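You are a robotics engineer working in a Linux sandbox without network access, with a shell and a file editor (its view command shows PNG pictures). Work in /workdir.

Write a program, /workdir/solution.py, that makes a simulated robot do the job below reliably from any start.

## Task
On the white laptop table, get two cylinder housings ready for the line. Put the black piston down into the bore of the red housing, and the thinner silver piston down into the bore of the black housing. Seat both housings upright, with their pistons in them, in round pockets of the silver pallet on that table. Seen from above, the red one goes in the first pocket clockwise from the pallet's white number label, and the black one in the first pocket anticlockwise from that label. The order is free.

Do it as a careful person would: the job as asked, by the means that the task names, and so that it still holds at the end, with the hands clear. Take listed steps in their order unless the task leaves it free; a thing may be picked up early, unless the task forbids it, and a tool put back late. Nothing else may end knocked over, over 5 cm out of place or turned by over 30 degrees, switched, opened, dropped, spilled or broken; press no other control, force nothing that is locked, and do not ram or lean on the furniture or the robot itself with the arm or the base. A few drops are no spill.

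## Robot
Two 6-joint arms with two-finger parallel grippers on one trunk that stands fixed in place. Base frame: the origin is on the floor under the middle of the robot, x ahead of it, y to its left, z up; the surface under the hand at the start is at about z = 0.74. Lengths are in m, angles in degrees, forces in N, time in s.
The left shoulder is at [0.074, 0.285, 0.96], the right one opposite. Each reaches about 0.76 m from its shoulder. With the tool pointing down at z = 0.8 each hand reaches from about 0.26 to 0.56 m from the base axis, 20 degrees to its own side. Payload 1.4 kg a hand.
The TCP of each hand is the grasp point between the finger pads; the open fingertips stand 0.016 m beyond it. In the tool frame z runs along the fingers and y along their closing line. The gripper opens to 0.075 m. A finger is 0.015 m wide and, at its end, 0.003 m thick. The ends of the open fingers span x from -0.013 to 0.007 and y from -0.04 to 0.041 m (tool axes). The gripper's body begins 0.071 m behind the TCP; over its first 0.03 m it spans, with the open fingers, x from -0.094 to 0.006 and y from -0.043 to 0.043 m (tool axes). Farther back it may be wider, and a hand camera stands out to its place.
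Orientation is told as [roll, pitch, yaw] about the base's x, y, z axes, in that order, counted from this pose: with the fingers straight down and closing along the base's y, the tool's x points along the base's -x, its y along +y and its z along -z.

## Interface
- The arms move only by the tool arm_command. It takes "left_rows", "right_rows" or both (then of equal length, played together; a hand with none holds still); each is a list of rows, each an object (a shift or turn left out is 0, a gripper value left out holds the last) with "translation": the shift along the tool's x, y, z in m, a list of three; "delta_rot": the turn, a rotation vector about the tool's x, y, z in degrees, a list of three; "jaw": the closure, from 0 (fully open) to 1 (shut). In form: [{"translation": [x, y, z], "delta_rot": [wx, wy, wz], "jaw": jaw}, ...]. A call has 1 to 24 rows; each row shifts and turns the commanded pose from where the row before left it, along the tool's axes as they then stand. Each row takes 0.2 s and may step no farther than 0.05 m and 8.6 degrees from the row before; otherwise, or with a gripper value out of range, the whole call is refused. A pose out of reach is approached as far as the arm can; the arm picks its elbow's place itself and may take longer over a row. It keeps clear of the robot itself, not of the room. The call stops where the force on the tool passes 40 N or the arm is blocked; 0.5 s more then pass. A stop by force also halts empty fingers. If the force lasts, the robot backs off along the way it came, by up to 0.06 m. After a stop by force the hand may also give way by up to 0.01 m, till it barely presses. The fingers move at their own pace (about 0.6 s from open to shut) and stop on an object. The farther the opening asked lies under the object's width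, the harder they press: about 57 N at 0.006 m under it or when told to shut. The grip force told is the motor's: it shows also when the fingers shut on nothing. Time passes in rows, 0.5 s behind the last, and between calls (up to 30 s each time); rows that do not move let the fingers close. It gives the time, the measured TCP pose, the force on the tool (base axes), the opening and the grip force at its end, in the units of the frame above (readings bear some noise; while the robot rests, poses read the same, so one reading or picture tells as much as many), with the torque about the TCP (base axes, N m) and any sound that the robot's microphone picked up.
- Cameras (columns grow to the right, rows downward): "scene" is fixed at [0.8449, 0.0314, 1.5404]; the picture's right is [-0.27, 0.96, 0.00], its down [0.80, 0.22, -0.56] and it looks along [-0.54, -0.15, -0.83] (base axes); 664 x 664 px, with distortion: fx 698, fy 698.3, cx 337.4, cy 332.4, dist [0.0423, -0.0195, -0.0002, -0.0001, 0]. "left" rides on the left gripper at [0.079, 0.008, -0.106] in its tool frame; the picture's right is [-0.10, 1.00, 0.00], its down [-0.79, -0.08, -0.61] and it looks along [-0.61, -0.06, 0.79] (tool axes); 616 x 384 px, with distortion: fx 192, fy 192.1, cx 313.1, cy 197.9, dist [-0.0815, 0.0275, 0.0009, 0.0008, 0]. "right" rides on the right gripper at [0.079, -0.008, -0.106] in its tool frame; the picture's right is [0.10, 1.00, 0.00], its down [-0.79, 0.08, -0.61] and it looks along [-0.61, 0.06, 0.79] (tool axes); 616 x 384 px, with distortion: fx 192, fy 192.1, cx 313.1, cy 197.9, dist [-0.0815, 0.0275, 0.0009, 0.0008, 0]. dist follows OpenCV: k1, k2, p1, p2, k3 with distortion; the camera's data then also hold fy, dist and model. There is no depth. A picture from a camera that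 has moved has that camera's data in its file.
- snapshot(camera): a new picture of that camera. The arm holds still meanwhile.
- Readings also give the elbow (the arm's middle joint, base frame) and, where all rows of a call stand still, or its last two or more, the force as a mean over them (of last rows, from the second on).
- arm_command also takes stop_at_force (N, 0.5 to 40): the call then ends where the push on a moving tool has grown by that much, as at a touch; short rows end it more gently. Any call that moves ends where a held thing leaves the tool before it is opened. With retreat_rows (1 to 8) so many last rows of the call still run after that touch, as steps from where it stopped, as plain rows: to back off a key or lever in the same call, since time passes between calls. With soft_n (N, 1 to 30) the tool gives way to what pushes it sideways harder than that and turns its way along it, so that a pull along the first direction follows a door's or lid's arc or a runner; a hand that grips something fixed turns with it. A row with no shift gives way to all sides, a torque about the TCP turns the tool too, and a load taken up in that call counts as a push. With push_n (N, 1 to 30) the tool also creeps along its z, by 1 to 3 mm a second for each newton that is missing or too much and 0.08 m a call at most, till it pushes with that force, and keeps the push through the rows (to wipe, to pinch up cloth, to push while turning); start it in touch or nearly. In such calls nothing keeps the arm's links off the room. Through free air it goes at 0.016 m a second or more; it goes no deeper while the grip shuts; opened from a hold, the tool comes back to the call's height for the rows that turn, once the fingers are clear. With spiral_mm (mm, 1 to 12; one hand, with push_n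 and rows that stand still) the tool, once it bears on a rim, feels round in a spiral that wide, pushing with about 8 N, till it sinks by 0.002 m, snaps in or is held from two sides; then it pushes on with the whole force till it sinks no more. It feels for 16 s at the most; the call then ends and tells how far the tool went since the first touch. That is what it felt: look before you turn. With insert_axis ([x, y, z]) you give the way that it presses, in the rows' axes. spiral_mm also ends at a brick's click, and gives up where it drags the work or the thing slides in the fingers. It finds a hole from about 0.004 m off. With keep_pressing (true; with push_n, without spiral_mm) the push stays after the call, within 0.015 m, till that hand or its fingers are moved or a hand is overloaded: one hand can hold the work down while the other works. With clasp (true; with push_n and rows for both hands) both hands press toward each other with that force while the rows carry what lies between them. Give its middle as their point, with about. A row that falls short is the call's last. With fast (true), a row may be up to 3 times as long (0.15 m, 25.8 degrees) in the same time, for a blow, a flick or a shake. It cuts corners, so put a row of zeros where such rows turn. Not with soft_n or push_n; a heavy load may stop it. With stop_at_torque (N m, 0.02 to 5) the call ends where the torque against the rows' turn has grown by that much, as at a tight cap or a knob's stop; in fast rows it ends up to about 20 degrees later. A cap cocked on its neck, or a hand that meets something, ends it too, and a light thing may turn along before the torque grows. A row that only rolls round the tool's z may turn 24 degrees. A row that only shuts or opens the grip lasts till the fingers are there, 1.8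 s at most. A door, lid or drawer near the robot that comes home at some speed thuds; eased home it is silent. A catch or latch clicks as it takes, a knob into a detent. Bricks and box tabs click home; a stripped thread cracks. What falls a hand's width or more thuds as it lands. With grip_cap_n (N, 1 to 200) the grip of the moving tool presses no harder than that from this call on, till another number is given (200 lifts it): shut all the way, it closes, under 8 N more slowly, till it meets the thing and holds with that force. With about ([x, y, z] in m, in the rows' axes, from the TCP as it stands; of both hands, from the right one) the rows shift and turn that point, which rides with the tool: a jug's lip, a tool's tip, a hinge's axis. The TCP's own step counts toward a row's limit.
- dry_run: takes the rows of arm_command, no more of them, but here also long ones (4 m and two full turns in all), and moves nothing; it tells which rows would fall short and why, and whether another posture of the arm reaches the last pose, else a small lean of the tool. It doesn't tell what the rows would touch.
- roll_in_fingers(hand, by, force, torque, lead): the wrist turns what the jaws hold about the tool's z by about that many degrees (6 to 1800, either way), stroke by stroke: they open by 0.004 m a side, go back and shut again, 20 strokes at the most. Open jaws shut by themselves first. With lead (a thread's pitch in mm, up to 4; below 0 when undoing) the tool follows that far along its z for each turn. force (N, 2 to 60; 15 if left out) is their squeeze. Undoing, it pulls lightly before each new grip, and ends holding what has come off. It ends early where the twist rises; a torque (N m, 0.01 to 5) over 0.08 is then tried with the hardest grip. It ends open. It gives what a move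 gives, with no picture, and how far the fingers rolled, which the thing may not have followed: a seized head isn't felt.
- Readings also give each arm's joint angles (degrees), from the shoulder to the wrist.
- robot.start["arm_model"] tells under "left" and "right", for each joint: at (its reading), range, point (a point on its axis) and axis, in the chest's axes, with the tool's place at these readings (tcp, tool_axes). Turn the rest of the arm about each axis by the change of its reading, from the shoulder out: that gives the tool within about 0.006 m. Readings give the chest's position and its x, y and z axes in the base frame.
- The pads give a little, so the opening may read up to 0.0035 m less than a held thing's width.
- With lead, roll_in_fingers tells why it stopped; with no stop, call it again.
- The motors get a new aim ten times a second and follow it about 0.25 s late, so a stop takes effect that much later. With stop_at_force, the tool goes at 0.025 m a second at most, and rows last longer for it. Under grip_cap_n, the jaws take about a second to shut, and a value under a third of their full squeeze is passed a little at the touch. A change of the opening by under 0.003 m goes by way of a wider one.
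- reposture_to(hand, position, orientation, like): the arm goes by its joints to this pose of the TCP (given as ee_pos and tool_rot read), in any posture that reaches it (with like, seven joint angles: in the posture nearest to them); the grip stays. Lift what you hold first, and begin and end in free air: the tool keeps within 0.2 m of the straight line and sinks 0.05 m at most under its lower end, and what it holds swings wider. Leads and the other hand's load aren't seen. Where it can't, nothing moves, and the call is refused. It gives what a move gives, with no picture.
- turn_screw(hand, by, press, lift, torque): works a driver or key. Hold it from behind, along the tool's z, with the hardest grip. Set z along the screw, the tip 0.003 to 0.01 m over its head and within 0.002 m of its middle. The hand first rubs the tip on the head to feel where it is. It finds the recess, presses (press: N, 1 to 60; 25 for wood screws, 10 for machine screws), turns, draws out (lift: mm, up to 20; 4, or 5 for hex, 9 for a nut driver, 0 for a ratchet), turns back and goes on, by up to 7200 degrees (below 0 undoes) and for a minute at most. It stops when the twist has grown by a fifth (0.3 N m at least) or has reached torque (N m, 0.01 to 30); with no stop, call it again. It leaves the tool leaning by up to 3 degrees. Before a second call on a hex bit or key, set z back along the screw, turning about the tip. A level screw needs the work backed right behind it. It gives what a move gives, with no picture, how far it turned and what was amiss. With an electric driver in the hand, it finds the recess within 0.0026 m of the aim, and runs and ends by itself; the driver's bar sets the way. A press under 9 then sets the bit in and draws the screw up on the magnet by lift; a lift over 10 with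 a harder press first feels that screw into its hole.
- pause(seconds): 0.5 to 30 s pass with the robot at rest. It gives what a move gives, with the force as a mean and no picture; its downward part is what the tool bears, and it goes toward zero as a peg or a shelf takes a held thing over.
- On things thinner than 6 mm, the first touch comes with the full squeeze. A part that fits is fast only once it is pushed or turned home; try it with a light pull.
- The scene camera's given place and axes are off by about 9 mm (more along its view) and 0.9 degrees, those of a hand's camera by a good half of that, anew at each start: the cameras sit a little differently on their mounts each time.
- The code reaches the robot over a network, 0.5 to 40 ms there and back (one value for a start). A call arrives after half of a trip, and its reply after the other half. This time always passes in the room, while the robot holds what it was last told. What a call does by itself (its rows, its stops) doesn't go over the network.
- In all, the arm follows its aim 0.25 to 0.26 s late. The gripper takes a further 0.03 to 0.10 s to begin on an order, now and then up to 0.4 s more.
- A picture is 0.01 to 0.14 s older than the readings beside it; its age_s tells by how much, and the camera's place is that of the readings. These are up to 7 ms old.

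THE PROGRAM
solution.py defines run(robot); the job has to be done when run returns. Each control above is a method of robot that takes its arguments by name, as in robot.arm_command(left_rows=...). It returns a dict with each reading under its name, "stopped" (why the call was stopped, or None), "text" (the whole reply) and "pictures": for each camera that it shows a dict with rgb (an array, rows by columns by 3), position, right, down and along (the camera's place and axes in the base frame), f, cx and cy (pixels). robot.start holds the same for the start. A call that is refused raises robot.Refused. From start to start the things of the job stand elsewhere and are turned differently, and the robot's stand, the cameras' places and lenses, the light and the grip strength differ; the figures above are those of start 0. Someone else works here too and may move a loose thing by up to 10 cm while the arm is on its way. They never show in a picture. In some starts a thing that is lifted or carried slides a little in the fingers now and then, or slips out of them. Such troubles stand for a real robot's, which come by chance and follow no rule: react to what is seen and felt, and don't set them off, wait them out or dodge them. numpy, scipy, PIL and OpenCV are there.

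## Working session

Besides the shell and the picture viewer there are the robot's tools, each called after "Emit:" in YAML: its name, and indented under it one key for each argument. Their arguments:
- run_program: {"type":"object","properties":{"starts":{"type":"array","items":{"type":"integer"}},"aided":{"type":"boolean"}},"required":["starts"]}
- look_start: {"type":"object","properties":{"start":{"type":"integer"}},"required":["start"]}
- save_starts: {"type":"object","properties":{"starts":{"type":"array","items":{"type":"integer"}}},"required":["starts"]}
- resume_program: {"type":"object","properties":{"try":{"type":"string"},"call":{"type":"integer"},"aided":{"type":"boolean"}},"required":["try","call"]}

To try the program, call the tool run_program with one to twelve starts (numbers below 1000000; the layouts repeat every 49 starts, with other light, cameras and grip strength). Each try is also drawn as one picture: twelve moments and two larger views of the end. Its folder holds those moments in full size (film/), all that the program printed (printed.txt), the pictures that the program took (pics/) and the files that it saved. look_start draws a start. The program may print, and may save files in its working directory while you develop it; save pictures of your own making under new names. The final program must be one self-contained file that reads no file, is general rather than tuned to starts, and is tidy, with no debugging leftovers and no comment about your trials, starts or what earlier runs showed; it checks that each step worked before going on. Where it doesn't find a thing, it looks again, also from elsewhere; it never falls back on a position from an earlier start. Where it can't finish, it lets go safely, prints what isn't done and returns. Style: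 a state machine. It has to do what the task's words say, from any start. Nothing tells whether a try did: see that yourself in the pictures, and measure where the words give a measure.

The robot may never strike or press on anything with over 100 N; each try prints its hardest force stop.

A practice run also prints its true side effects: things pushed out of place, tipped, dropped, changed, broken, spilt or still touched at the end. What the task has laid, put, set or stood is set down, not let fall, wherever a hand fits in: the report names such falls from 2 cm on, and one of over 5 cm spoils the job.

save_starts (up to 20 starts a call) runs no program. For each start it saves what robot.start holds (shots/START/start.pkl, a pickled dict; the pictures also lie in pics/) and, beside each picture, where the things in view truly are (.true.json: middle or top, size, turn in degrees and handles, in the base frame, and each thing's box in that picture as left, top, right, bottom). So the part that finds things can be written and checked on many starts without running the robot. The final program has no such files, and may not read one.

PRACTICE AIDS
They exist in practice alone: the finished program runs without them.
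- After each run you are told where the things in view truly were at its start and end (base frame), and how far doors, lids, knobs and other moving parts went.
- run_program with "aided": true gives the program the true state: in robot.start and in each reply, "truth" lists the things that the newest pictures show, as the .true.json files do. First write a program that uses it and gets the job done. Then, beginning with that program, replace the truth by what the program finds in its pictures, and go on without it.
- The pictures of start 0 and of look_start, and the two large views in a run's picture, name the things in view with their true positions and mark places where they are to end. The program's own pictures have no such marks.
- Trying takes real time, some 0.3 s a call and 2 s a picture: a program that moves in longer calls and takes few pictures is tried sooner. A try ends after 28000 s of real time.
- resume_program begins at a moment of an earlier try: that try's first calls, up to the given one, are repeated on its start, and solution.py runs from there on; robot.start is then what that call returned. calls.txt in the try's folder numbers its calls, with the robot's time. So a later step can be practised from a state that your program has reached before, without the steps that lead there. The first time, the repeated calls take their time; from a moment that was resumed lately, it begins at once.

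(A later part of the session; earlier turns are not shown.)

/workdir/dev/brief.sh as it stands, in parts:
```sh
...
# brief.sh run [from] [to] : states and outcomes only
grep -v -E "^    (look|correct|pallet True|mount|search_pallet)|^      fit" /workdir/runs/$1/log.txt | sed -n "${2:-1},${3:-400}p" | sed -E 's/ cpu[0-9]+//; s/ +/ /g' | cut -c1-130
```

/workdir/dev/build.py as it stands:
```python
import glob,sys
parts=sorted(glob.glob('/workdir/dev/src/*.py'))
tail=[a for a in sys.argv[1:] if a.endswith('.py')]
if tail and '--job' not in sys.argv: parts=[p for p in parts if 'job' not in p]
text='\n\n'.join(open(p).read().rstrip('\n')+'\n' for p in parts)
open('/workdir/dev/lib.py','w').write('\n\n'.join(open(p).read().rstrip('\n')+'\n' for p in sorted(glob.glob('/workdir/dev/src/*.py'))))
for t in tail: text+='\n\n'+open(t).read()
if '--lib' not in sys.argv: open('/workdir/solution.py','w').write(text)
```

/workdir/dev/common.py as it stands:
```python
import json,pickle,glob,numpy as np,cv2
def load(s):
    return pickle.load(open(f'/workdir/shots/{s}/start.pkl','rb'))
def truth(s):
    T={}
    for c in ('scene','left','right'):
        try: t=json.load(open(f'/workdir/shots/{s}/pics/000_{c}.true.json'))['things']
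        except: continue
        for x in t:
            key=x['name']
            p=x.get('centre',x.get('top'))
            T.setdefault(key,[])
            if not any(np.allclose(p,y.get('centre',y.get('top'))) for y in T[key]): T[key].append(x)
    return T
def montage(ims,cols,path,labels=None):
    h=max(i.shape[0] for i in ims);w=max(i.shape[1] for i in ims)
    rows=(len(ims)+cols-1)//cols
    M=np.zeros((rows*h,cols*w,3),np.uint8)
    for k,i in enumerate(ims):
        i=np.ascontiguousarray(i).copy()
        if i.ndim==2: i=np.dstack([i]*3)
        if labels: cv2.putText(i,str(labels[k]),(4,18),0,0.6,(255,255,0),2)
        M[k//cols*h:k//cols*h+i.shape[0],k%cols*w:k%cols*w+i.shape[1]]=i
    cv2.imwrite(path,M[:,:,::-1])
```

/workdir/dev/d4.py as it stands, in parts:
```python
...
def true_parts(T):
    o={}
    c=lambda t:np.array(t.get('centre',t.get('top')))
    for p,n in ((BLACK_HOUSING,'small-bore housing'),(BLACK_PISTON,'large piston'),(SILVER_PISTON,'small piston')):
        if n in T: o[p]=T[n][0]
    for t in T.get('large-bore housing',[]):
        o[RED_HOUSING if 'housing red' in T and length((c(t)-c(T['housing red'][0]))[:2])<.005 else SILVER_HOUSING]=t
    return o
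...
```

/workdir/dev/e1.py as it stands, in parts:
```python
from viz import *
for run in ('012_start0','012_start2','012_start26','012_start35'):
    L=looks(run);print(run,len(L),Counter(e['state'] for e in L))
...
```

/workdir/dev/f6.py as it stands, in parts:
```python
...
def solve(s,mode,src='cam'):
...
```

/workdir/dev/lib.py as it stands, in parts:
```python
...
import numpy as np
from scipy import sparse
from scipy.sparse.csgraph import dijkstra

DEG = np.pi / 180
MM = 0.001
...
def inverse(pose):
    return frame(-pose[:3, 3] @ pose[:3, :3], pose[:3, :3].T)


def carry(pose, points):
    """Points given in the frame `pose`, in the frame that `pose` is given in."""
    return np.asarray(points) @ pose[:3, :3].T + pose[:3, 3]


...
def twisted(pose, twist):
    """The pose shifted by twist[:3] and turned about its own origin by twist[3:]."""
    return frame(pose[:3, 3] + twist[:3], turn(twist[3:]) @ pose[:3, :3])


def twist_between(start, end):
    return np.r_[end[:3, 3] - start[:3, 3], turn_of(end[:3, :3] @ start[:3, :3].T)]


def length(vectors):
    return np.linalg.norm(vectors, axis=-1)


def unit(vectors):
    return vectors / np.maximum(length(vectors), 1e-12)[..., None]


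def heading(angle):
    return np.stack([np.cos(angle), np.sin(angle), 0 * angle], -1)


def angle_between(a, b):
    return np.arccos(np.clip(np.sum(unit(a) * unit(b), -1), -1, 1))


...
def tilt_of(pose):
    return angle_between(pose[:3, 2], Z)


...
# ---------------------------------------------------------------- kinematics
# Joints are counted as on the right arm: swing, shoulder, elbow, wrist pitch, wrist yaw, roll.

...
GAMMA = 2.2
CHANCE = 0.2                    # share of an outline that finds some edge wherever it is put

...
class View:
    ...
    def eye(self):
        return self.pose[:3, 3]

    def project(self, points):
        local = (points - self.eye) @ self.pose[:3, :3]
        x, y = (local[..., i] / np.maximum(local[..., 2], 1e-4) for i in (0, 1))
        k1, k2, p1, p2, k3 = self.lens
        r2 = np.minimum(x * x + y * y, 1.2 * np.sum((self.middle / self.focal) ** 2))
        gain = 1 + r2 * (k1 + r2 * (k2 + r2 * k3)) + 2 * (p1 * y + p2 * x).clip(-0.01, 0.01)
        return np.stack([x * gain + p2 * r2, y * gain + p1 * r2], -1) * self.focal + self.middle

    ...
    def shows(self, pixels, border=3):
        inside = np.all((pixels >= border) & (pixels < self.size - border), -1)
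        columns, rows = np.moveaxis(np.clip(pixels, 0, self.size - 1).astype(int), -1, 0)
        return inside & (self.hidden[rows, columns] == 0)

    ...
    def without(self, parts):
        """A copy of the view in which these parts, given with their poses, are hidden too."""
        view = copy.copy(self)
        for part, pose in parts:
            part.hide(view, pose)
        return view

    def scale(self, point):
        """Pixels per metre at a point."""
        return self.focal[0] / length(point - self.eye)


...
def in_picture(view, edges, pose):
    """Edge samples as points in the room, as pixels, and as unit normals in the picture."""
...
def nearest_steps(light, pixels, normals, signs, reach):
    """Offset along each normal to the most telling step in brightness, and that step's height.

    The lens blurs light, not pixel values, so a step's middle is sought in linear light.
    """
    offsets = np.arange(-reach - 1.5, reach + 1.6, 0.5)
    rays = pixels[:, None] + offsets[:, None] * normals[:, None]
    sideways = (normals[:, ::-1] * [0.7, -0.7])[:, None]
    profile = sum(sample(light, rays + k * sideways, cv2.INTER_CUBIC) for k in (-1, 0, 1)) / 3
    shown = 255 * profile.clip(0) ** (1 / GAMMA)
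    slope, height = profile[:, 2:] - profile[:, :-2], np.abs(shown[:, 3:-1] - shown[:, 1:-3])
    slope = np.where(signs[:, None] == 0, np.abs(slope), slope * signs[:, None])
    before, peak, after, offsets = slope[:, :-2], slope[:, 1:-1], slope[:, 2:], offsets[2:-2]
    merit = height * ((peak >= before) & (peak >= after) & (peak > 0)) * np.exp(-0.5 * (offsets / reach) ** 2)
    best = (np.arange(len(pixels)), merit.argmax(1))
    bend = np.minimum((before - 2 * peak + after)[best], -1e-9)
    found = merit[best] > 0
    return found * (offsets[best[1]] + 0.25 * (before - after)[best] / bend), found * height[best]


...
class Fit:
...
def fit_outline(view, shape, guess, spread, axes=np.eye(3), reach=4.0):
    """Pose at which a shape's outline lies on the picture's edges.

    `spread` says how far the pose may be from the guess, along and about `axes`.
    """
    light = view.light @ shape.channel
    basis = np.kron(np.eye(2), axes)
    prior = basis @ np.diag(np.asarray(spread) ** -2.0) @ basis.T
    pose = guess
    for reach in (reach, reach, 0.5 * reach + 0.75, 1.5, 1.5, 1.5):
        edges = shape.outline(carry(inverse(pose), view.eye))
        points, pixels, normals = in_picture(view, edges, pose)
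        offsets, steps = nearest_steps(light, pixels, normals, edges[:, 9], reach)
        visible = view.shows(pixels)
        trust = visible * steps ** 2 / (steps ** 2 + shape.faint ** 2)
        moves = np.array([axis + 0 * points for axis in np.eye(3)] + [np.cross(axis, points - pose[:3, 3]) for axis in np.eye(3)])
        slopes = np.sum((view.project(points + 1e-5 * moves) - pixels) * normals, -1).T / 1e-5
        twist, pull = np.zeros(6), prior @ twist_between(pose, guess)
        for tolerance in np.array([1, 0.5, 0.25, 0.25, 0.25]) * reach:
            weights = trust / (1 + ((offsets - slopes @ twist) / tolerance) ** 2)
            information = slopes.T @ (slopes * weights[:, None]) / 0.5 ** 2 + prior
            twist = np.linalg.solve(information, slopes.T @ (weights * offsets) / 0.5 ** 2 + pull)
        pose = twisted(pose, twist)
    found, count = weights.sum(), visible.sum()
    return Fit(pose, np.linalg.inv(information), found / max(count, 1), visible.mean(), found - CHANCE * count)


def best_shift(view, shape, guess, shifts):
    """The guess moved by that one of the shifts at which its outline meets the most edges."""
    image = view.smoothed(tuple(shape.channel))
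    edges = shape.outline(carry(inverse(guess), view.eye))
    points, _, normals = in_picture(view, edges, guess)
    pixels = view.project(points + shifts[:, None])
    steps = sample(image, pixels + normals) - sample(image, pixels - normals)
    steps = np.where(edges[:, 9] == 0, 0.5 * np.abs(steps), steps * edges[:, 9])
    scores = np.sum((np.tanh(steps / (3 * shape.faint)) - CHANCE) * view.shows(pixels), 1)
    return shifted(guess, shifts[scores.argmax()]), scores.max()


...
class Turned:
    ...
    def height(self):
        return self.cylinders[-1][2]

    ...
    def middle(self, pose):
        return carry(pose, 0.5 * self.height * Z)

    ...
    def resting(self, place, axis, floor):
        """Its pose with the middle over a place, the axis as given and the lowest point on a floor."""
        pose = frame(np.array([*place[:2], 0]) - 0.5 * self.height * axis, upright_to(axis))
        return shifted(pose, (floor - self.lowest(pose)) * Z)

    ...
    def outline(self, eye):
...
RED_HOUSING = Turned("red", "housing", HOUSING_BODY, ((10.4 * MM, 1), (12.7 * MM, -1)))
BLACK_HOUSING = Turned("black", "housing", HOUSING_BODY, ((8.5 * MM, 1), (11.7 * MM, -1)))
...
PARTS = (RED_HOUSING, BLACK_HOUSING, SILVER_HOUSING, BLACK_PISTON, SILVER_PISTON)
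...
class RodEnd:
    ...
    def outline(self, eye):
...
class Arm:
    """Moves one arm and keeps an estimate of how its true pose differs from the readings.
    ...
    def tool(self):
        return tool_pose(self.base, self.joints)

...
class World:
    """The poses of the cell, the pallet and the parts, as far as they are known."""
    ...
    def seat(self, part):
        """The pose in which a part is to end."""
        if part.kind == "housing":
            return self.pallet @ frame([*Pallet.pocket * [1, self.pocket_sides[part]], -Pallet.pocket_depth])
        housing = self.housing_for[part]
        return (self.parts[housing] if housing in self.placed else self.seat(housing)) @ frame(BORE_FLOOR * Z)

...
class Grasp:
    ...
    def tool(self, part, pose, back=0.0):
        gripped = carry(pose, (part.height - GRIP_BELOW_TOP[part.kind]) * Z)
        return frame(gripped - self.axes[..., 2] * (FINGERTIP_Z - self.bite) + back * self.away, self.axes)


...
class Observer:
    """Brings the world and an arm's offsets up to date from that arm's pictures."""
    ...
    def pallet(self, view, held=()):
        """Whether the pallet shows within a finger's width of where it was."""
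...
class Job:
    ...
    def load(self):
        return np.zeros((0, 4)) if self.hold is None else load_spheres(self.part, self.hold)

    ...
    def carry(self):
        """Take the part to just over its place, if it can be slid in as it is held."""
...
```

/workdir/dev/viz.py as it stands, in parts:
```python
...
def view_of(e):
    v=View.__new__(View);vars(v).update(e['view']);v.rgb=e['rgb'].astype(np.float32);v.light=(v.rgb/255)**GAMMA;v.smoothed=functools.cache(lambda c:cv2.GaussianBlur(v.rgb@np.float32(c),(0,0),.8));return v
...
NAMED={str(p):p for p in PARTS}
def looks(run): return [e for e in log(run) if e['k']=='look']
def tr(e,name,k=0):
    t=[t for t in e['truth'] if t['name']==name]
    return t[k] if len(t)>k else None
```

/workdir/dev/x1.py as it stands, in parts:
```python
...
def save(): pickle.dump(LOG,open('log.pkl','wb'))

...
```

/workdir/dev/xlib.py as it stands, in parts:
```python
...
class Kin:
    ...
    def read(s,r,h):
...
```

```bash
cd /workdir/dev; cat >> viz.py <<'E'
def restore(e):
    A=Arm.__new__(Arm);A.side=e['kind'];A.read=e['read'];A.width=e['width'];A.mount=e['mount'];A.offsets=e['offsets'].copy();A.doubt=e['doubt'].copy();A.shoulder=e['shoulder']
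    W=World();W.cell=e['cell'];W.pallet=e['pallet'];W.parts={NAMED[k]:v for k,v in e['parts'].items()};W.placed={NAMED[k] for k in e['placed']}
    return A,W,view_of(e)
def true_part(e,part):
    ts=e['truth'] or []
    name={'black housing':'small-bore housing','black piston':'large piston','silver piston':'small piston'}.get(str(part),'large-bore housing')
    c=[t for t in ts if t['name']==name]
    if name=='large-bore housing':
        r=tr(e,'housing red')
        if r is None: return None if part==RED_HOUSING or len(c)!=1 else c[0]
        near=[t for t in c if length(np.subtract(t['centre'],r['top']))<.02]
        c=near if part==RED_HOUSING else [t for t in c if t not in near]
    return c[0] if c else None
E
cat > e2.py <<'E'
from viz import *
import sys,glob
runs=sys.argv[1:] or ['012_start0','012_start2','012_start26','012_start35']
D=[]
for run in runs:
    for e in looks(run):
        if e['kind']=='scene' or e['pallet'] is None or e['state'] not in('inspect','align'): continue
        for p,pk in ((RED_HOUSING,'fourth'),(BLACK_HOUSING,'second')):
            t=true_part(e,p);k=[x for x in e['truth'] if x['name'].startswith(pk+' pocket')]
            if not t or not k: continue
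            d=np.subtract(t['centre'],k[0]['top'])/MM
            if length(d[:2])<8 and d[2]<18 and not(e['hold'] is not None and e['part']==str(p)):
                if e['state']=='align' and NAMED[e['part']].kind=='housing': continue
                if World.housing_for.get(NAMED[e['part']],NAMED[e['part']])!=p: continue
                D.append((run,e,p,t,d))
print(len(D));pickle.dump(D,open('seated.pkl','wb'))
for run,e,p,t,d in D: print(run[4:],e['n'],e['state'],p,d,t['tilt'])
E
OMP_NUM_THREADS=1 python e2.py | awk '{printf "%s | ", $0} END {print ""}' | sed 's/ housing//g; s/  */ /g; s/start//g'
```

```text
68 | 0 10 inspect black [ 1. 0. 12.] 0 | 0 17 inspect red [ 0. 0. 12.] 0 | 0 22 align black [ 1. 0. 12.] 0 | 0 23 align black [ 1. 0. 12.] 0 | 0 24 align black [-1. -1. 13.] 2 | 0 31 inspect black [ 0. -1. 12.] 0 | 0 36 align black [ 0. -1. 12.] 0 | 0 43 inspect black [ 1. 0. 12.] 0 | 0 48 align black [ 1. 0. 12.] 0 | 0 49 align black [ 1. 0. 12.] 0 | 0 50 align black [ 0. -1. 12.] 0 | 0 77 inspect red [-1. 0. 12.] 0 | 0 80 inspect red [-1. 0. 12.] 0 | 0 87 inspect red [-1. 0. 12.] 0 | 0 91 inspect red [-1. 0. 12.] 0 | 2 10 inspect red [ 0. 0. 12.] 0 | 2 17 inspect black [ 1. 0. 15.] 6 | 2 18 inspect black [ 1. 0. 15.] 6 | 2 19 inspect black [ 1. 0. 15.] 6 | 2 26 inspect black [-1. 0. 12.] 0 | 2 31 align red [ 0. 0. 12.] 0 | 2 32 align red [ 0. 0. 12.] 0 | 2 33 inspect red [ 0. -1. 12.] 0 | 2 38 align black [-1. 0. 12.] 0 | 2 73 inspect red [ 0. -1. 12.] 0 | 26 10 inspect red [ 1. 0. 15.] 7 | 26 11 inspect red [ 1. 0. 15.] 7 | 26 12 inspect red [ 1. 0. 15.] 7 | 26 21 inspect red [ 2. 2. 15.] 9 | 26 22 inspect red [ 2. 2. 15.] 9 | 26 23 inspect red [ 2. 2. 15.] 9 | 26 30 inspect red [ 1. 1. 12.] 0 | 26 37 inspect black [ 1. 0. 12.] 0 | 26 42 align red [ 1. 1. 12.]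 0 | 26 43 align red [ 1. 1. 12.] 0 | 26 44 align red [ 1. 1. 12.] 0 | 26 45 align red [ 1. 1. 12.] 0 | 26 46 inspect red [ 0. 1. 12.] 0 | 26 51 align black [ 1. 0. 12.] 0 | 26 52 align black [ 1. 0. 12.] 0 | 26 64 inspect red [ 1. 1. 12.] 0 | 35 14 inspect red [ 5. 3. 16.] 11 | 35 15 inspect red [ 5. 3. 16.] 11 | 35 16 inspect red [ 5. 3. 16.] 11 | 35 23 inspect red [ 1. 0. 12.] 0 | 35 43 inspect black [ 0. 1. 12.] 0 | 35 48 align red [ 1. 0. 12.] 0 | 35 49 align red [ 1. 0. 12.] 0 | 35 50 inspect red [ 0. -1. 12.] 0 | 35 55 align black [ 0. 1. 12.] 0 | 35 56 align black [ 0. 1. 12.] 0 | 35 57 align black [ 0. 1. 12.] 0 | 35 58 align black [ 0. 1. 12.] 0 | 35 59 align black [ 0. 1. 12.] 0 | 35 60 align black [ 0. 1. 12.] 0 | 35 61 align black [ 0. 1. 12.] 0 | 35 62 align black [ 0. 1. 12.] 0 | 35 63 align black [ 0. 1. 12.] 0 | 35 78 inspect black [ 0. 1. 12.] 180 | 35 79 inspect black [ 0. 1. 12.] 180 | 35 80 inspect black [ 0. 1. 12.] 180 | 35 94 inspect black [-1. -1. 12.] 180 | 35 95 inspect black [-1. -1. 12.] 180 | 35 96 inspect black [-1. -1. 12.] 180 | 35 101 align black [-1. -1. 12.] 180 | 35 124 inspect black [-1. 0. 12.] 0 | 35 129 align black [-1. 0. 12.] 0 | 35 130 inspect red [ 0. -1. 12.] 0 | 
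```

```bash
cd /workdir/dev; cat > e3.py <<'E'
from viz import *
D=pickle.load(open('seated.pkl','rb'))
pick=[('012_start0',10),('012_start2',17),('012_start2',18),('012_start2',26),('012_start26',10),('012_start26',11),('012_start26',30),('012_start26',52),('012_start35',58),('012_start35',78)]
ims=[]
for run,e,p,t,d in D:
    if (run,e['n']) in pick:
        A,W,v=restore(e);O=Observer(A,W);held=[] if e['hold'] is None else [(NAMED[e['part']],A.tool@e['hold'])]
        O.pallet(v,held)
        s=W.seat(p);c=v.project(p.middle(s))
        h=v.scale(s[:3,3])*.035
        im=cv2.warpAffine(v.rgb,np.float32([[130/h,0,-(c[0]-h)*130/h],[0,130/h,-(c[1]-h)*130/h]]),(260,260),flags=cv2.INTER_CUBIC).clip(0,255)
        im=(255*(im/255)**.6).astype(np.uint8).copy()
        cv2.putText(im,f"{run[9:]} {e['n']} t{t['tilt']} {angle_between(v.eye-s[:3,3],Z)/DEG:.0f}deg {length(v.eye-s[:3,3])/MM:.0f}",(3,14),0,.45,(255,255,0),1)
        ims.append(im)
from PIL import Image
Image.fromarray(np.vstack([np.hstack(ims[:5]),np.hstack(ims[5:10])])).save('/tmp/a.png')
E
OMP_NUM_THREADS=1 python e3.py
```

```text
(no output)
```

View /tmp/a.png

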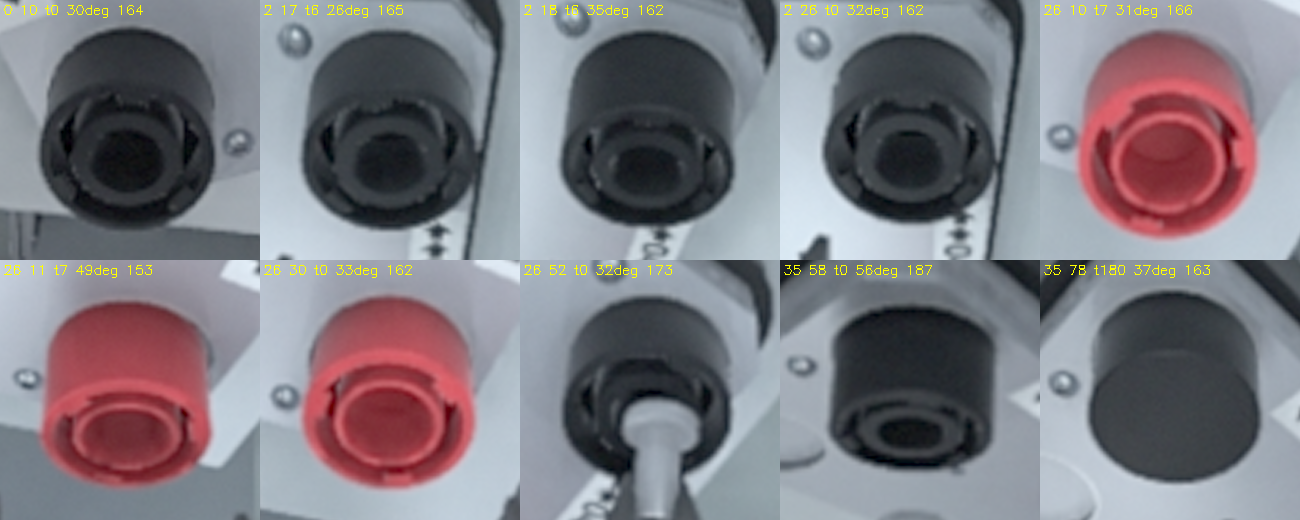

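```bash
cd /workdir/dev; python - <<'E'
import re
s=open('src/20_edges.py').read()
s=s.replace('''    """Offset along each normal to the most telling step in brightness, and that step's height.
''','''    """Offset along each normal to the most telling step in brightness, and that step's signed height.
''')
s=s.replace('''    slope, height = profile[:, 2:] - profile[:, :-2], np.abs(shown[:, 3:-1] - shown[:, 1:-3])
''','''    slope, height = profile[:, 2:] - profile[:, :-2], shown[:, 3:-1] - shown[:, 1:-3]
''')
s=s.replace("merit = height * ((peak","merit = np.abs(height) * ((peak")
old=s[s.index("    light = view.light @ shape.channel\n    basis"):s.index("def best_shift")]
new='''    light = view.light @ shape.channel
    basis = block_diag(axes, axes, 1)
    prior = basis @ np.diag(np.r_[spread, EDGE_BIAS] ** -2.0) @ basis.T
    pose = guess
    for reach in (reach, reach, 0.5 * reach + 0.75, 1.5, 1.5, 1.5):
        edges = shape.outline(carry(inverse(pose), view.eye))
        points, pixels, normals = in_picture(view, edges, pose)
        offsets, steps = nearest_steps(light, pixels, normals, edges[:, 9], reach)
        visible = view.shows(pixels)
        trust = visible * steps ** 2 / (steps ** 2 + shape.faint ** 2)
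        moves = np.array([axis + 0 * points for axis in np.eye(3)] + [np.cross(axis, points - pose[:3, 3]) for axis in np.eye(3)])
        slopes = np.c_[np.sum((view.project(points + 1e-5 * moves) - pixels) * normals, -1).T / 1e-5, np.sign(steps)]
        change, pull = np.zeros(7), prior @ np.r_[twist_between(pose, guess), 0]
        for tolerance in np.array([1, 0.5, 0.25, 0.25, 0.25]) * reach:
            weights = trust / (1 + ((offsets - slopes @ change) / tolerance) ** 2)
            information = slopes.T @ (slopes * weights[:, None]) / 0.5 ** 2 + prior
            change = np.linalg.solve(information, slopes.T @ (weights * offsets) / 0.5 ** 2 + pull)
        pose = twisted(pose, change[:6])
    found, count = weights.sum(), visible.sum()
    fit = Fit(pose, np.linalg.inv(information)[:6, :6], found / max(count, 1), visible.mean(), found - CHANCE * count)
    fit.bias = change[6]
    return fit


'''
s=s.replace(old,new)
s=s.replace("CHANCE = 0.2 ","EDGE_BIAS = 0.25                # pixels by which a camera may shift all edges toward their bright side\nCHANCE = 0.2 ")
open('src/20_edges.py','w').write(s)
s=open('src/00_head.py').read()
s=s.replace("from scipy import sparse\n","from scipy import sparse\nfrom scipy.linalg import block_diag\n")
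open('src/00_head.py','w').write(s)
E
python build.py --lib; cat > e4.py <<'E'
from viz import *
import lib,sys
D=pickle.load(open('seated.pkl','rb'))
R=[]
for run,e,p,t,d in D:
    if t['tilt']==180: continue
    row=[]
    for eb in (1e-3,.25):
        lib.EDGE_BIAS=eb
        A,W,v=restore(e);O=Observer(A,W);held=[] if e['hold'] is None else [(NAMED[e['part']],A.tool@e['hold'])]
        ok=O.pallet(v,held)
        s=W.seat(p);c=v.without(held)
        sunk=replace(p,cylinders=((p.radius,5*MM,p.height),))
        top=lambda pose: carry(pose,p.height*Z)
        gs=[s]+[p.resting(s[:3,3]-MM*heading(k*60*DEG),unit(Z+.115*heading(k*60*DEG)),s[2,3]) for k in range(6)]
        fits=[fit_outline(c,sunk,g,[1*MM,1*MM,1.5*MM]+[3*DEG]*3,reach=2.5) for g in gs]
        f=max(fits,key=lambda f:f.evidence)
        tight=[fit_outline(c,sunk,g,[.4*MM,.4*MM,.2*MM]+[.3*DEG]*3,reach=2) for g in gs]
        row+=[(top(f.pose)-top(s))[2]/MM,tilt_of(f.pose)/DEG,f.support,f.bias,tight[0].evidence/max(x.evidence for x in tight[1:])]
    print(run[9:],e['n'],e['state'][:2],p.colour,'T',t['tilt'],f'view {angle_between(v.eye-s[:3,3],Z)/DEG:.0f}',np.array(row[:5]).round(1),np.array(row[5:]).round(2),'' if ok else 'NOPAL')
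E
OMP_NUM_THREADS=1 python e4.py | sed 's/  */ /g'
```

```text
0 10 in black T 0 view 30 [ 1. 1. 0.6 -0. 1.5] [ 1.26 1.12 0.56 -0.11 1.42] 
0 17 in red T 0 view 31 [0.5 2.1 0.6 0. 1.4] [-1.8 0.33 0.81 0.5 2.07] 
0 22 al black T 0 view 34 [ 1. 1. 0.5 -0. 1.2] [ 2.57 0.85 0.54 -0.2 1.35] 
0 23 al black T 0 view 33 [ 0.9 0.8 0.5 -0. 1.1] [ 1.02 0.99 0.55 -0.06 1.04] 
0 24 al black T 2 view 32 [1.7 3.8 0.7 0. 0.9] [1.42 3.97 0.65 0.06 1.42] 
0 31 in black T 0 view 30 [ 1.3 0.3 0.6 -0. 1.4] [ 2.05 0.56 0.58 -0.23 1.39] 
0 36 al black T 0 view 33 [ 0.7 1.5 0.5 -0. 1. ] [ 2.58 0.27 0.56 -0.25 1.02] 
0 43 in black T 0 view 30 [ 0.9 1. 0.5 -0. 1.4] [ 1.22 1.08 0.56 -0.13 1.43] 
0 48 al black T 0 view 32 [ 0.8 3.7 0.5 -0. 1. ] [ 1.34 1.21 0.52 -0.13 0.96] 
0 49 al black T 0 view 28 [ 2.5 5. 0.6 -0. 0.6] [ 2.7 4.92 0.58 -0.14 0.87] 
0 50 al black T 0 view 32 [ 1.7 3.6 0.7 -0. 0.6] [ 1.92 3.66 0.67 -0.08 1. ] 
0 77 in red T 0 view 30 [1.5 1.1 0.1 0. 1.2] [3.36 8.83 0.05 0.09 1.19] NOPAL
0 80 in red T 0 view 30 [0.7 5.4 0.1 0. 1. ] [-0.62 9.03 0.11 0.13 0.97] NOPAL
0 87 in red T 0 view 33 [0.5 2.3 0.1 0. 1. ] [3.06 5.7 0.14 0.12 0.92] NOPAL
0 91 in red T 0 view 33 [ 0.3 6.3 0.1 -0. 0.9] [ 0.42 6.35 0.12 -0.08 0.94] NOPAL
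2 10 in red T 0 view 30 [-0. 2.5 0.5 0. 1.3] [-0.61 0.23 0.73 0.44 2.12] 
2 17 in black T 6 view 26 [ 2.6 5.3 0.5 -0. 0.6] [ 3.28 5.6 0.52 -0.22 0.6 ] 
2 18 in black T 6 view 35 [ 2.7 4.9 0.5 -0. 0.4] [ 2.94 4.84 0.54 -0.07 0.53] 
2 19 in black T 6 view 21 [ 3.2 5.5 0.5 -0. 0.6] [ 3.86 5.64 0.49 -0.2 0.55] 
2 26 in black T 0 view 32 [ 0.3 0.9 0.6 -0. 2. ] [ 0.69 0.95 0.63 -0.14 1.79] 
2 31 al red T 0 view 32 [1.5 2.1 0.5 0. 1. ] [-0.49 0.71 0.69 0.33 1.67] 
2 32 al red T 0 view 35 [0.9 1.9 0.6 0. 1.4] [-1.03 1.29 0.68 0.29 1.98] 
2 33 in red T 0 view 35 [-0.5 2.6 0.5 0. 1.7] [-0.69 0.37 0.73 0.42 2.47] 
2 38 al black T 0 view 23 [ 2.9 2.1 0.5 -0. 0.8] [ 3.69 1.63 0.54 -0.18 1.1 ] 
2 73 in red T 0 view 32 [0.2 0.3 0.6 0. 1.4] [-1.32 1.12 0.77 0.29 1.86] 
26 10 in red T 7 view 31 [2.8 6.6 0.5 0. 0.4] [1.44 6.75 0.72 0.47 0.44] 
26 11 in red T 7 view 49 [1.8 6.7 0.5 0. 0.4] [1.11 6.54 0.65 0.31 0.45] 
26 12 in red T 7 view 32 [2.5 6.4 0.5 0. 0.4] [1.19 6.23 0.73 0.39 0.4 ] 
26 21 in red T 9 view 30 [4. 7.1 0.5 0. 0.4] [2.56 8.03 0.71 0.46 0.46] 
26 22 in red T 9 view 54 [2.2 8.3 0.5 0. 0.3] [1.83 8.42 0.59 0.21 0.34] 
26 23 in red T 9 view 31 [3.8 7.2 0.6 0. 0.3] [2.74 7.36 0.75 0.34 0.46] 
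26 30 in red T 0 view 33 [1. 1.9 0.5 0. 1. ] [-0.26 0.85 0.73 0.41 2.32] 
26 37 in black T 0 view 31 [ 0.8 1.6 0.4 -0. 1.7] [ 1.22 1.78 0.46 -0.15 1.74] 
26 42 al red T 0 view 33 [0.9 0.2 0.6 0. 1.3] [-0.2 0.46 0.62 0.19 1.52] 
26 43 al red T 0 view 34 [0.6 0.7 0.6 0. 1.4] [-0.73 1.95 0.69 0.22 1.74] 
26 44 al red T 0 view 32 [1.2 2.1 0.6 0. 1.2] [-0.07 0.26 0.73 0.24 1.62] 
26 45 al red T 0 view 34 [0. 3. 0.6 0. 1.5] [-0.6 0.34 0.69 0.29 1.93] 
26 46 in red T 0 view 31 [0.8 1.9 0.6 0. 1.4] [-0.04 0.09 0.79 0.26 1.85] 
26 51 al black T 0 view 27 [ 1.1 1.9 0.5 -0. 0.9] [ 1.61 1.86 0.49 -0.11 0.89] 
26 52 al black T 0 view 32 [ 0.5 1.5 0.5 -0. 1.1] [ 1.14 1.96 0.5 -0.16 1.03] 
26 64 in red T 0 view 36 [0.5 0.4 0.6 0. 1.6] [-0.92 0.96 0.7 0.23 2.12] 
35 14 in red T 11 view 36 [ 4.8 7.5 0.5 0. -0.8] [ 3.64 8.35 0.65 0.43 -0.44] 
35 15 in red T 11 view 61 [ 3.2 9. 0.6 -0. 0.1] [ 3.27 8.98 0.56 -0.02 0.51] 
35 16 in red T 11 view 23 [ 5.7 4.8 0.5 0. -0.1] [4.52 5.64 0.7 0.35 0.07] 
35 23 in red T 0 view 35 [0.3 1.7 0.5 0. 1.4] [-1.06 0.66 0.75 0.43 2.72] 
35 43 in black T 0 view 37 [ 0.5 1.2 0.7 -0. 2.4] [ 0.73 1.26 0.66 -0.09 2.27] 
35 48 al red T 0 view 33 [1. 0.4 0.6 0. 1.2] [-0.04 0.34 0.73 0.3 1.7 ] 
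35 49 al red T 0 view 37 [0.3 0.2 0.6 0. 2. ] [-0.41 0.1 0.69 0.21 1.95] 
35 50 in red T 0 view 40 [-0.1 1.9 0.5 0. 3.2] [-1.05 0.9 0.74 0.4 5.43] 
35 55 al black T 0 view 30 [ 1.3 1.3 0.6 -0. 1. ] [ 1.46 1.35 0.59 -0.06 1.07] 
35 56 al black T 0 view 53 [0.1 1.9 0.7 0. 3.3] [-0.06 1.88 0.74 0.06 3.47] 
35 57 al black T 0 view 33 [ 1. 1.7 0.6 -0. 1.2] [ 1.18 1.71 0.59 -0.05 1.23] 
35 58 al black T 0 view 56 [-0.1 1.6 0.7 0. 3.3] [-0.22 1.55 0.74 0.04 3.45] 
35 59 al black T 0 view 34 [1.1 1.2 0.6 0. 1.1] [0.97 1.27 0.6 0.03 1.18] 
35 60 al black T 0 view 58 [ 0.4 1.2 0.7 -0. 4.2] [-0.13 1.56 0.73 0.06 4.47] 
35 61 al black T 0 view 34 [ 1.1 1.6 0.6 -0. 1.1] [ 1.16 1.52 0.62 -0.01 1.25] 
35 62 al black T 0 view 55 [-0. 1.7 0.7 0. 3.4] [-0.09 1.65 0.75 0.05 3.52] 
35 63 al black T 0 view 33 [ 1.2 1.8 0.5 -0. 1. ] [ 2.99 1.73 0.56 -0.16 1.12] 
35 124 in black T 0 view 36 [ 0.2 1.7 0.6 -0. 1.9] [ 0.36 1.65 0.61 -0.05 1.87] 
35 129 al black T 0 view 33 [ 1.7 1.7 0.6 -0. 1.1] [ 2.17 0.6 0.6 -0.17 1.12] 
35 130 in red T 0 view 40 [-0.6 2. 0.5 0. 1.8] [-0.88 0.63 0.72 0.37 2.89] 
```

```bash
cd /workdir/dev; cat > moves.py <<'E'
from viz import *
import sys
for run in sys.argv[1:]:
    last={}
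    print(run)
    prev=None
    for e in looks(run):
        items={'pallet':tr(e,'carrier pallet'),**{str(p):true_part(e,p) for p in PARTS}}
        for k,t in items.items():
            if not t: continue
            c=np.array(t['centre'])
            if k in last and k!=e['part'] and length(c-last[k][0])>.0035 or k in last and k==e['part'] and e['state'] in('approach','search') and length(c-last[k][0])>.0035 and last[k][3] in('approach','search','survey','calibrate','inspect','find_pallet'):
                print(f"  {k} moved {((c-last[k][0])/MM).round()} tilt {t['tilt']} between look {last[k][1]} ({last[k][3]} t{last[k][2]:.0f}) and {e['n']} ({e['state']} {e['part']} t{e['t']:.0f})")
            if not(k==e['part'] and e['hold'] is not None): last[k]=(c,e['n'],e['t'],e['state'])
            else: last.pop(k,None)
E
OMP_NUM_THREADS=1 python moves.py 012_start0 012_start2 012_start26 012_start35 | cut -c1-170
```

```text
012_start0
  pallet moved [ 20. -32.   0.] tilt 0 between look 50 (align t364) and 51 (approach black housing t388)
  red housing moved [ 21. -31.   0.] tilt 0 between look 50 (align t364) and 51 (approach black housing t388)
012_start2
012_start26
  black housing moved [ -8. -10.   0.] tilt 90 between look 63 (search t437) and 64 (inspect black piston t524)
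012_start35
  pallet moved [4. 3. 0.] tilt 0 between look 77 (align t485) and 78 (inspect black housing t502)
  red housing moved [4. 2. 0.] tilt 0 between look 77 (align t485) and 78 (inspect black housing t502)
  black piston moved [3. 2. 0.] tilt 0 between look 77 (align t485) and 78 (inspect black housing t502)
  pallet moved [6. 4. 0.] tilt 0 between look 93 (align t659) and 94 (inspect black housing t673)
  red housing moved [5. 4. 0.] tilt 0 between look 93 (align t659) and 94 (inspect black housing t673)
  black piston moved [5. 3. 0.] tilt 0 between look 93 (align t659) and 94 (inspect black housing t673)
```

```bash
cd /workdir/dev; grep -v -E "^    (correct|mount|search_pallet)|^      fit" ../runs/012_start0/log.txt | sed -E 's/ cpu[0-9]+//; s/ +/ /g' | cut -c1-150 | sed -n '/look 48 /,/look 52 /p'; echo; grep -v -E "^    (correct|mount|search_pallet)|^      fit" ../runs/012_start35/log.txt | sed -E 's/ cpu[0-9]+//; s/ +/ /g' | cut -c1-150 | sed -n '/look 76 /,/look 78 /p'
```

```text
 look 48 right
 hold [17.4 -0.8 17.9] lean 27.6 change [ 5.1 -0.9 -7.4] -5.3 
 pallet True moved [-3.4 -1.2 -0.2]
 housing True [0.6 0.1 0.2] tilt 0.1
 look 49 right
 hold [17.6 -1. 17. ] lean 26.6 change [ 0.2 -0.2 -0.9] -1.1 
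 pallet True moved [-0. -0. -0.9]
 housing True [0.5 0.2 0.4] tilt 0.0
 343.9 c208 insert silver piston r w7.4 q[45. 73. 23. 78. -2. 2.]
 slide cost 0.0 tilt 20 off [-1.1 -1.2 18.4]
 nudged [ 0.1 -0.4 18. ]
 slid to [-0.6 -0.7 20.5] [-0.2, -1.4, 17.8]
 slid to [ 0.1 -0.2 4.5] [4.5, 4.6, 3.9]
 slid to [ 1.8 -0.8 30. ] [-1.5, -0.8, -2.0]
 359.9 c213 align silver piston r w7.4 q[45. 51. 61. 50. -2. 2.]
 look 50 right
 hold [17.9 -1. 16.9] lean 27.0 change [ 0.3 -0. -0.2] 0.5 
 pallet True moved [2.8 2.8 0.6]
 housing False [0.9 0.4 1.7] tilt 7.6
 364.0 c215 put_aside silver piston r w7.4 q[45. 76. 17. 85. -2. 1.]
 377.7 c221 choose silver piston r w24.1 q[ 10. 29. 114. 16. -2. 2.]
 377.7 c221 approach black housing r w24.1 q[ 10. 29. 114. 16. -2. 2.]
 grasp cost 1.4 lean 15 skew -0 bite 6 away [ 0. -0. 1.] at [401.7 51.8 778.7] tilt 8
 look 51 right
 pallet False moved [0. 0. 0.]
 part True moved [ 21. -27.7 2.3] tilt 0
 387.6 c226 choose black housing r w57.8 q[45. 44. 72. 44. -2. 2.]
 387.6 c226 approach black housing r w57.8 q[45. 44. 72. 44. -2. 2.]
 grasp cost 0.9 lean 15 skew 0 bite 6 away [0. 0. 1.] at [422.7 24. 781. ] tilt 0
 look 52 right

 look 76 right
 hold [16.3 0.8 22. ] lean 65.0 change [-1.1 0.2 1.1] -0.6 
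 pallet True moved [ 5.1 0.7 -0.9]
 look 77 right
 hold [16.6 0.7 22.1] lean 66.3 change [ 0.3 -0. 0.1] 1.3 
 pallet True moved [-0.3 -0.1 0. ]
 485.2 c281 insert black housing r w39.4 q[ 26. 17. 153. -45. -16. -6.]
 slide cost 2.9 tilt 8 off [-4.5 0.5 12.8]
 nudged [-4.4 0.2 15.2]
 slid to [5.8 1.2 2.7] [-4.4, -2.6, 3.3]
 slid to [4.3 1.3 2.7] [3.9, 1.7, -0.9]
 498.9 c288 inspect black housing r w58.4 q[ 26. 17. 159. -63. -16. -6.]
 look 78 right
```

```bash
cd /workdir/dev; for r in 0 2 35; do echo == $r; sort ../runs/012_start$r/printed.txt | uniq -c | sort -rn | cut -c1-260 | head -8; done; grep -h -B2 -A1 "meet the robot" ../runs/012_start*/log.txt | cut -c1-260 | head -20
```

```text
== 0
      9 approach: row 3 steps farther than a row can; nothing moved
      1 search: out of reach
      1 find_pallet: out of reach
      1 Not done: the silver piston is not in its place.
      1 Not done: the black piston is not in its place.
      1 Not done: the black housing is not in its place.
== 2
      2 search: out of reach
      1 the black housing is not seated
      1 Not done: the silver piston is not in its place.
      1 Not done: the black housing is not in its place.
== 35
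      1 the red housing is not seated
      1 the black housing is not seated
      1 Not done: the silver piston is not in its place.
      1 Not done: the black housing is not in its place.
 566.2 c304 choose black housing r w58.2 q[-5. 58. 51. 30. -2.  6.] cpu135
 566.2 c304 search black housing r w58.2 q[-5. 58. 51. 30. -2.  6.] cpu136
    STOP/SOUND None ["right hand out of reach, approached as far as the arm can: row 12 (row 12: the arm would meet the robot's body; short by 0.005 m and 1.0 degrees)"] [1.0, 0.0, 0.5]
 578.2 c306 recover black housing r w58.2 q[ 51. -27. 130.  83.  -4.   9.] cpu137
--
    search_pallet 0.18 [ 708.4 -243.2  774.1] -134
 731.4 c357 find_pallet red housing r w58.2 q[-6. 59. 50. 31. -2.  5.] cpu194
    STOP/SOUND None ["right hand out of reach, approached as far as the arm can: row 13 (row 13: the arm would meet the robot's body; short by 0.005 m and 1.0 degrees)"] [3.1, 0.2, 1.1]
 740.4 c359 recover red housing r w58.2 q[ 51. -26. 128.  84.  -4.   9.] cpu194
--
 337.1 c192 choose black housing r w58.1 q[-2. 70. 37. 32. -0.  2.] cpu78
 337.1 c192 search black housing r w58.1 q[-2. 70. 37. 32. -0.  2.] cpu79
    STOP/SOUND None ["right hand out of reach, approached as far as the arm can: row 19 (row 19: the arm would meet the robot's body; short by 0.016 m and 2.0 degrees)"] [2.1, 0.5, 2.2]
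 348.6 c194 recover black housing r w58.1 q[ 58. -39. 133.  78.  -0.   9.] cpu79
--
 421.2 c224 choose black housing r w58.1 q[-3. 68. 40. 32.  0.  1.] cpu103
 421.2 c224 search black housing r w58.1 q[-3. 68. 40. 32.  0.  1.] cpu103
    STOP/SOUND None ["right hand out of reach, approached as far as the arm can: row 18 (row 18: the arm would meet the robot's body; short by 0.009 m and 1.0 degrees)"] [-0.6, 1.3, 1.9]
 432.0 c226 recover black housing r w58.1 q[ 57. -38. 133.  78.  -0.   8.] cpu103
```

```bash
cd /workdir/dev; cat sim.py pl.py; python - <<'E'
import pickle
s=pickle.load(open('/workdir/shots/5/start.pkl','rb'))
print(s['arm_model']['right']['range'] if 'range' in s['arm_model']['right'] else s['arm_model']['right'].keys())
E
```

```text
"""kinematic dry run of the job: ideal arm, perfect eyes"""
from pl import *
import lib
from g2 import gaps
def dry(s,verbose=False):
    W=world_of(s);R=Fake(s);J=Job(R);trace=[];stat=dict(rows=0,gap=9,where='')
    lib.STICTION[:]=0
    def command(a,aims):
        if not len(aims): return
        stat['rows']+=len(aims);q=np.array(aims)
        assert joint_room(q).min()>-1e-6,('limit',trace[-1],q[joint_room(q).argmin()]/DEG)
        if stat.get('free'):
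            G=gaps(Planner(a,W),q,a.width,[J.part] if trace[-1][0]=='approach' else [])
            for k,g in G.items():
                if g.min()<stat['gap']: stat['gap']=g.min();stat['where']=f'{trace[-1][0]}:{k}:{g.min(1).argmin()}'
        a.aim=a.read=aims[-1].copy()
    def set_opening(a,o): a.width=o if o>0 else 2*J.part.cylinders[-1][0]
    Arm.command=command;Arm.set_opening=set_opening;Arm.look=lambda a:None;Arm.play=lambda a,r:None;Arm.settle=lambda a,t:a.move(t);Arm.nudge=lambda *a:None
    for n in('pallet','part','neighbours','piston_seated','housing_seated'): setattr(Observer,n,lambda *a,**k:True)
    Observer.hold=lambda o,v,p,h:h
    def survey():
        J.world=W;stat['free']=1
        for a in J.arms: a.travel([parked(a)],.8)
        stat['free']=0
        return J.choose
    def calibrate():
        n=0
        for d,l,r in CALIBRATION_LOOKS:
            n+=J.go_to_see(W.pallet[:3,3],d,l*DEG,r*DEG)
            if n==3: break
        assert n==3
        J.arm.calibrated=True;return J.choose
    def search(): J.given_up.add(J.part);trace.append(('NONE',''));return J.choose
    J.survey,J.calibrate,J.search=survey,calibrate,search
    go=J.go
    def go2(g):
        stat['free']=1
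        try: go(g)
        finally: stat['free']=0
    J.go=go2
    t0=time.time();state=J.survey;o=f'{s:2d}'
    for k in range(120):
        name=state.__name__;trace.append((name,str(J.part)));J.visits[name,J.part]+=1
        if verbose: print(name,J.part,(J.arm.read/DEG).round(),round(time.time()-t0,1))
        if name=='approach':
            g=J.grasp;p=J.part;pose=W.parts[p];T=g.tool(p,pose);H=squared_up(p,inverse(T)@pose);sk=np.arcsin(T[:3,1]@pose[:3,2])/DEG
            o+=f" |{p.colour[0]}{p.kind[0]}{'L' if J.arm.side=='left' else ''} c{g.cost:.1f} l{lean_of(H[:3,2])/DEG:.0f}"+(f" sk{sk:.0f}" if abs(sk)>3 else '')+(' b' if g.bite<.004 else '')
            if J.planner.blocked((g.tool(p,pose,.03)@J.arm.mount)[None,:3,3],p.middle(pose))[0]: o+=' BLIND'
        if name=='put_aside': o+=' DOWN'
        if name=='insert' and round(J.step.tilt/DEG) not in(8,20): o+=f' t{J.step.tilt/DEG:.0f}'
        if name=='search': o+=f' NONE {J.part}'
        try: state=state()
        except Interrupted as e: o+=f' !{name}:{e}';J.given_up.add(J.part);J.hold=None;state=J.choose
        if state is None: break
    trace.append(('park',''))
    try: J.park()
    except Interrupted as e: o+=' !park'
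    print(o,f"| rows {stat['rows']} gap {stat['gap']/MM:.0f} {stat['where']} {time.time()-t0:.0f}s",flush=True)
if __name__=='__main__':
    if sys.argv[1] in 'xv':
        for s in sys.argv[2:]: dry(int(s),sys.argv[1]=='v')
    else:
        for s in range(int(sys.argv[1]),49,2): dry(s)
from d4 import *
class Fake:
    Refused=Exception
    def __init__(s,k): s.start=load(k)
def world_of(s):
    cam,cell,pal=C[s];T=truth(s);W=World();W.cell=shifted(room(T),.74*Z) if 'laptop lid' in T else cell
    if 'carrier pallet' in T: t=T['carrier pallet'][0];W.pallet=frame([*t['centre'][:2],.781],turn(t['yaw']*DEG*Z))
    else: W.pallet=levelled(pal,.781)
    v=View(load(s)['pictures']['scene'],cam)
    for p,t in true_parts(T).items():
        ax=Z
        if t['tilt']>8:
            f=search_part(v,p,np.array(t['centre']),.03,TABLE_Z,lambda p:True);ax=f.pose[:3,2]
        W.parts[p]=p.resting(t['centre'],ax,TABLE_Z)
    return W
def plan_all(s):
    W=world_of(s);R=Fake(s);arms=[Arm(R,'right'),Arm(R,'left')];o=f'{s:2d}';t0=time.time()
    base=arms[s==38].base;order=sorted((RED_HOUSING,BLACK_HOUSING),key=lambda p:-length((W.seat(p)[:3,3]-base)[:2]))+[BLACK_PISTON,SILVER_PISTON]
    for p in order:
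        for A in (arms[::-1] if s==38 else arms):
            P=Planner(A,W);g=P.grasp(p)
            if g: break
        o+=f" |{p.colour[0]}{p.kind[0]}{'L' if A.side=='left' else ''} "
        if not g: o+='NONE'
        else:
            pose=W.parts[p];T=g.tool(p,pose);H=squared_up(p,inverse(T)@pose);sl=P.slide(p,H);q=solve_joints(A.base,T)/DEG
            sk=np.arcsin(T[:3,1]@pose[:3,2])/DEG
            o+=f"c{g.cost:.1f} l{lean_of(H[:3,2])/DEG:.0f}"+(f" y{q[4]:.0f},{q[5]:.0f}" if abs(q[4])+abs(q[5])>30 else '')+(f" sk{sk:.0f}" if abs(sk)>3 else '')+(' b' if g.bite<.004 else '')
            if sl and sl.cost<DETOUR_COST+1: o+=(f" t{sl.tilt/DEG:.0f}" if round(sl.tilt/DEG) not in(8,20) else '')+(f" s{(sl.spin-sl.plane)/DEG:.0f}" if abs(sl.spin-sl.plane)>.1 else '')
            else: d=P.set_down(p,H);o+=f" DOWN t{tilt_of(d.pose)/DEG:.0f}"
        W.parts[p]=W.seat(p)
    print(o,f'{time.time()-t0:.0f}s',flush=True)
if __name__=='__main__':
    for s in (range(int(sys.argv[1]),49,2) if len(sys.argv)==2 else map(int,sys.argv[2:])): plan_all(s)
[[-148.0, 173.0], [-88.0, 118.0], [0.0, 0.0], [2.0, 175.0], [-88.0, 88.0], [2.0, 178.0], [-118.0, 118.0]]
```

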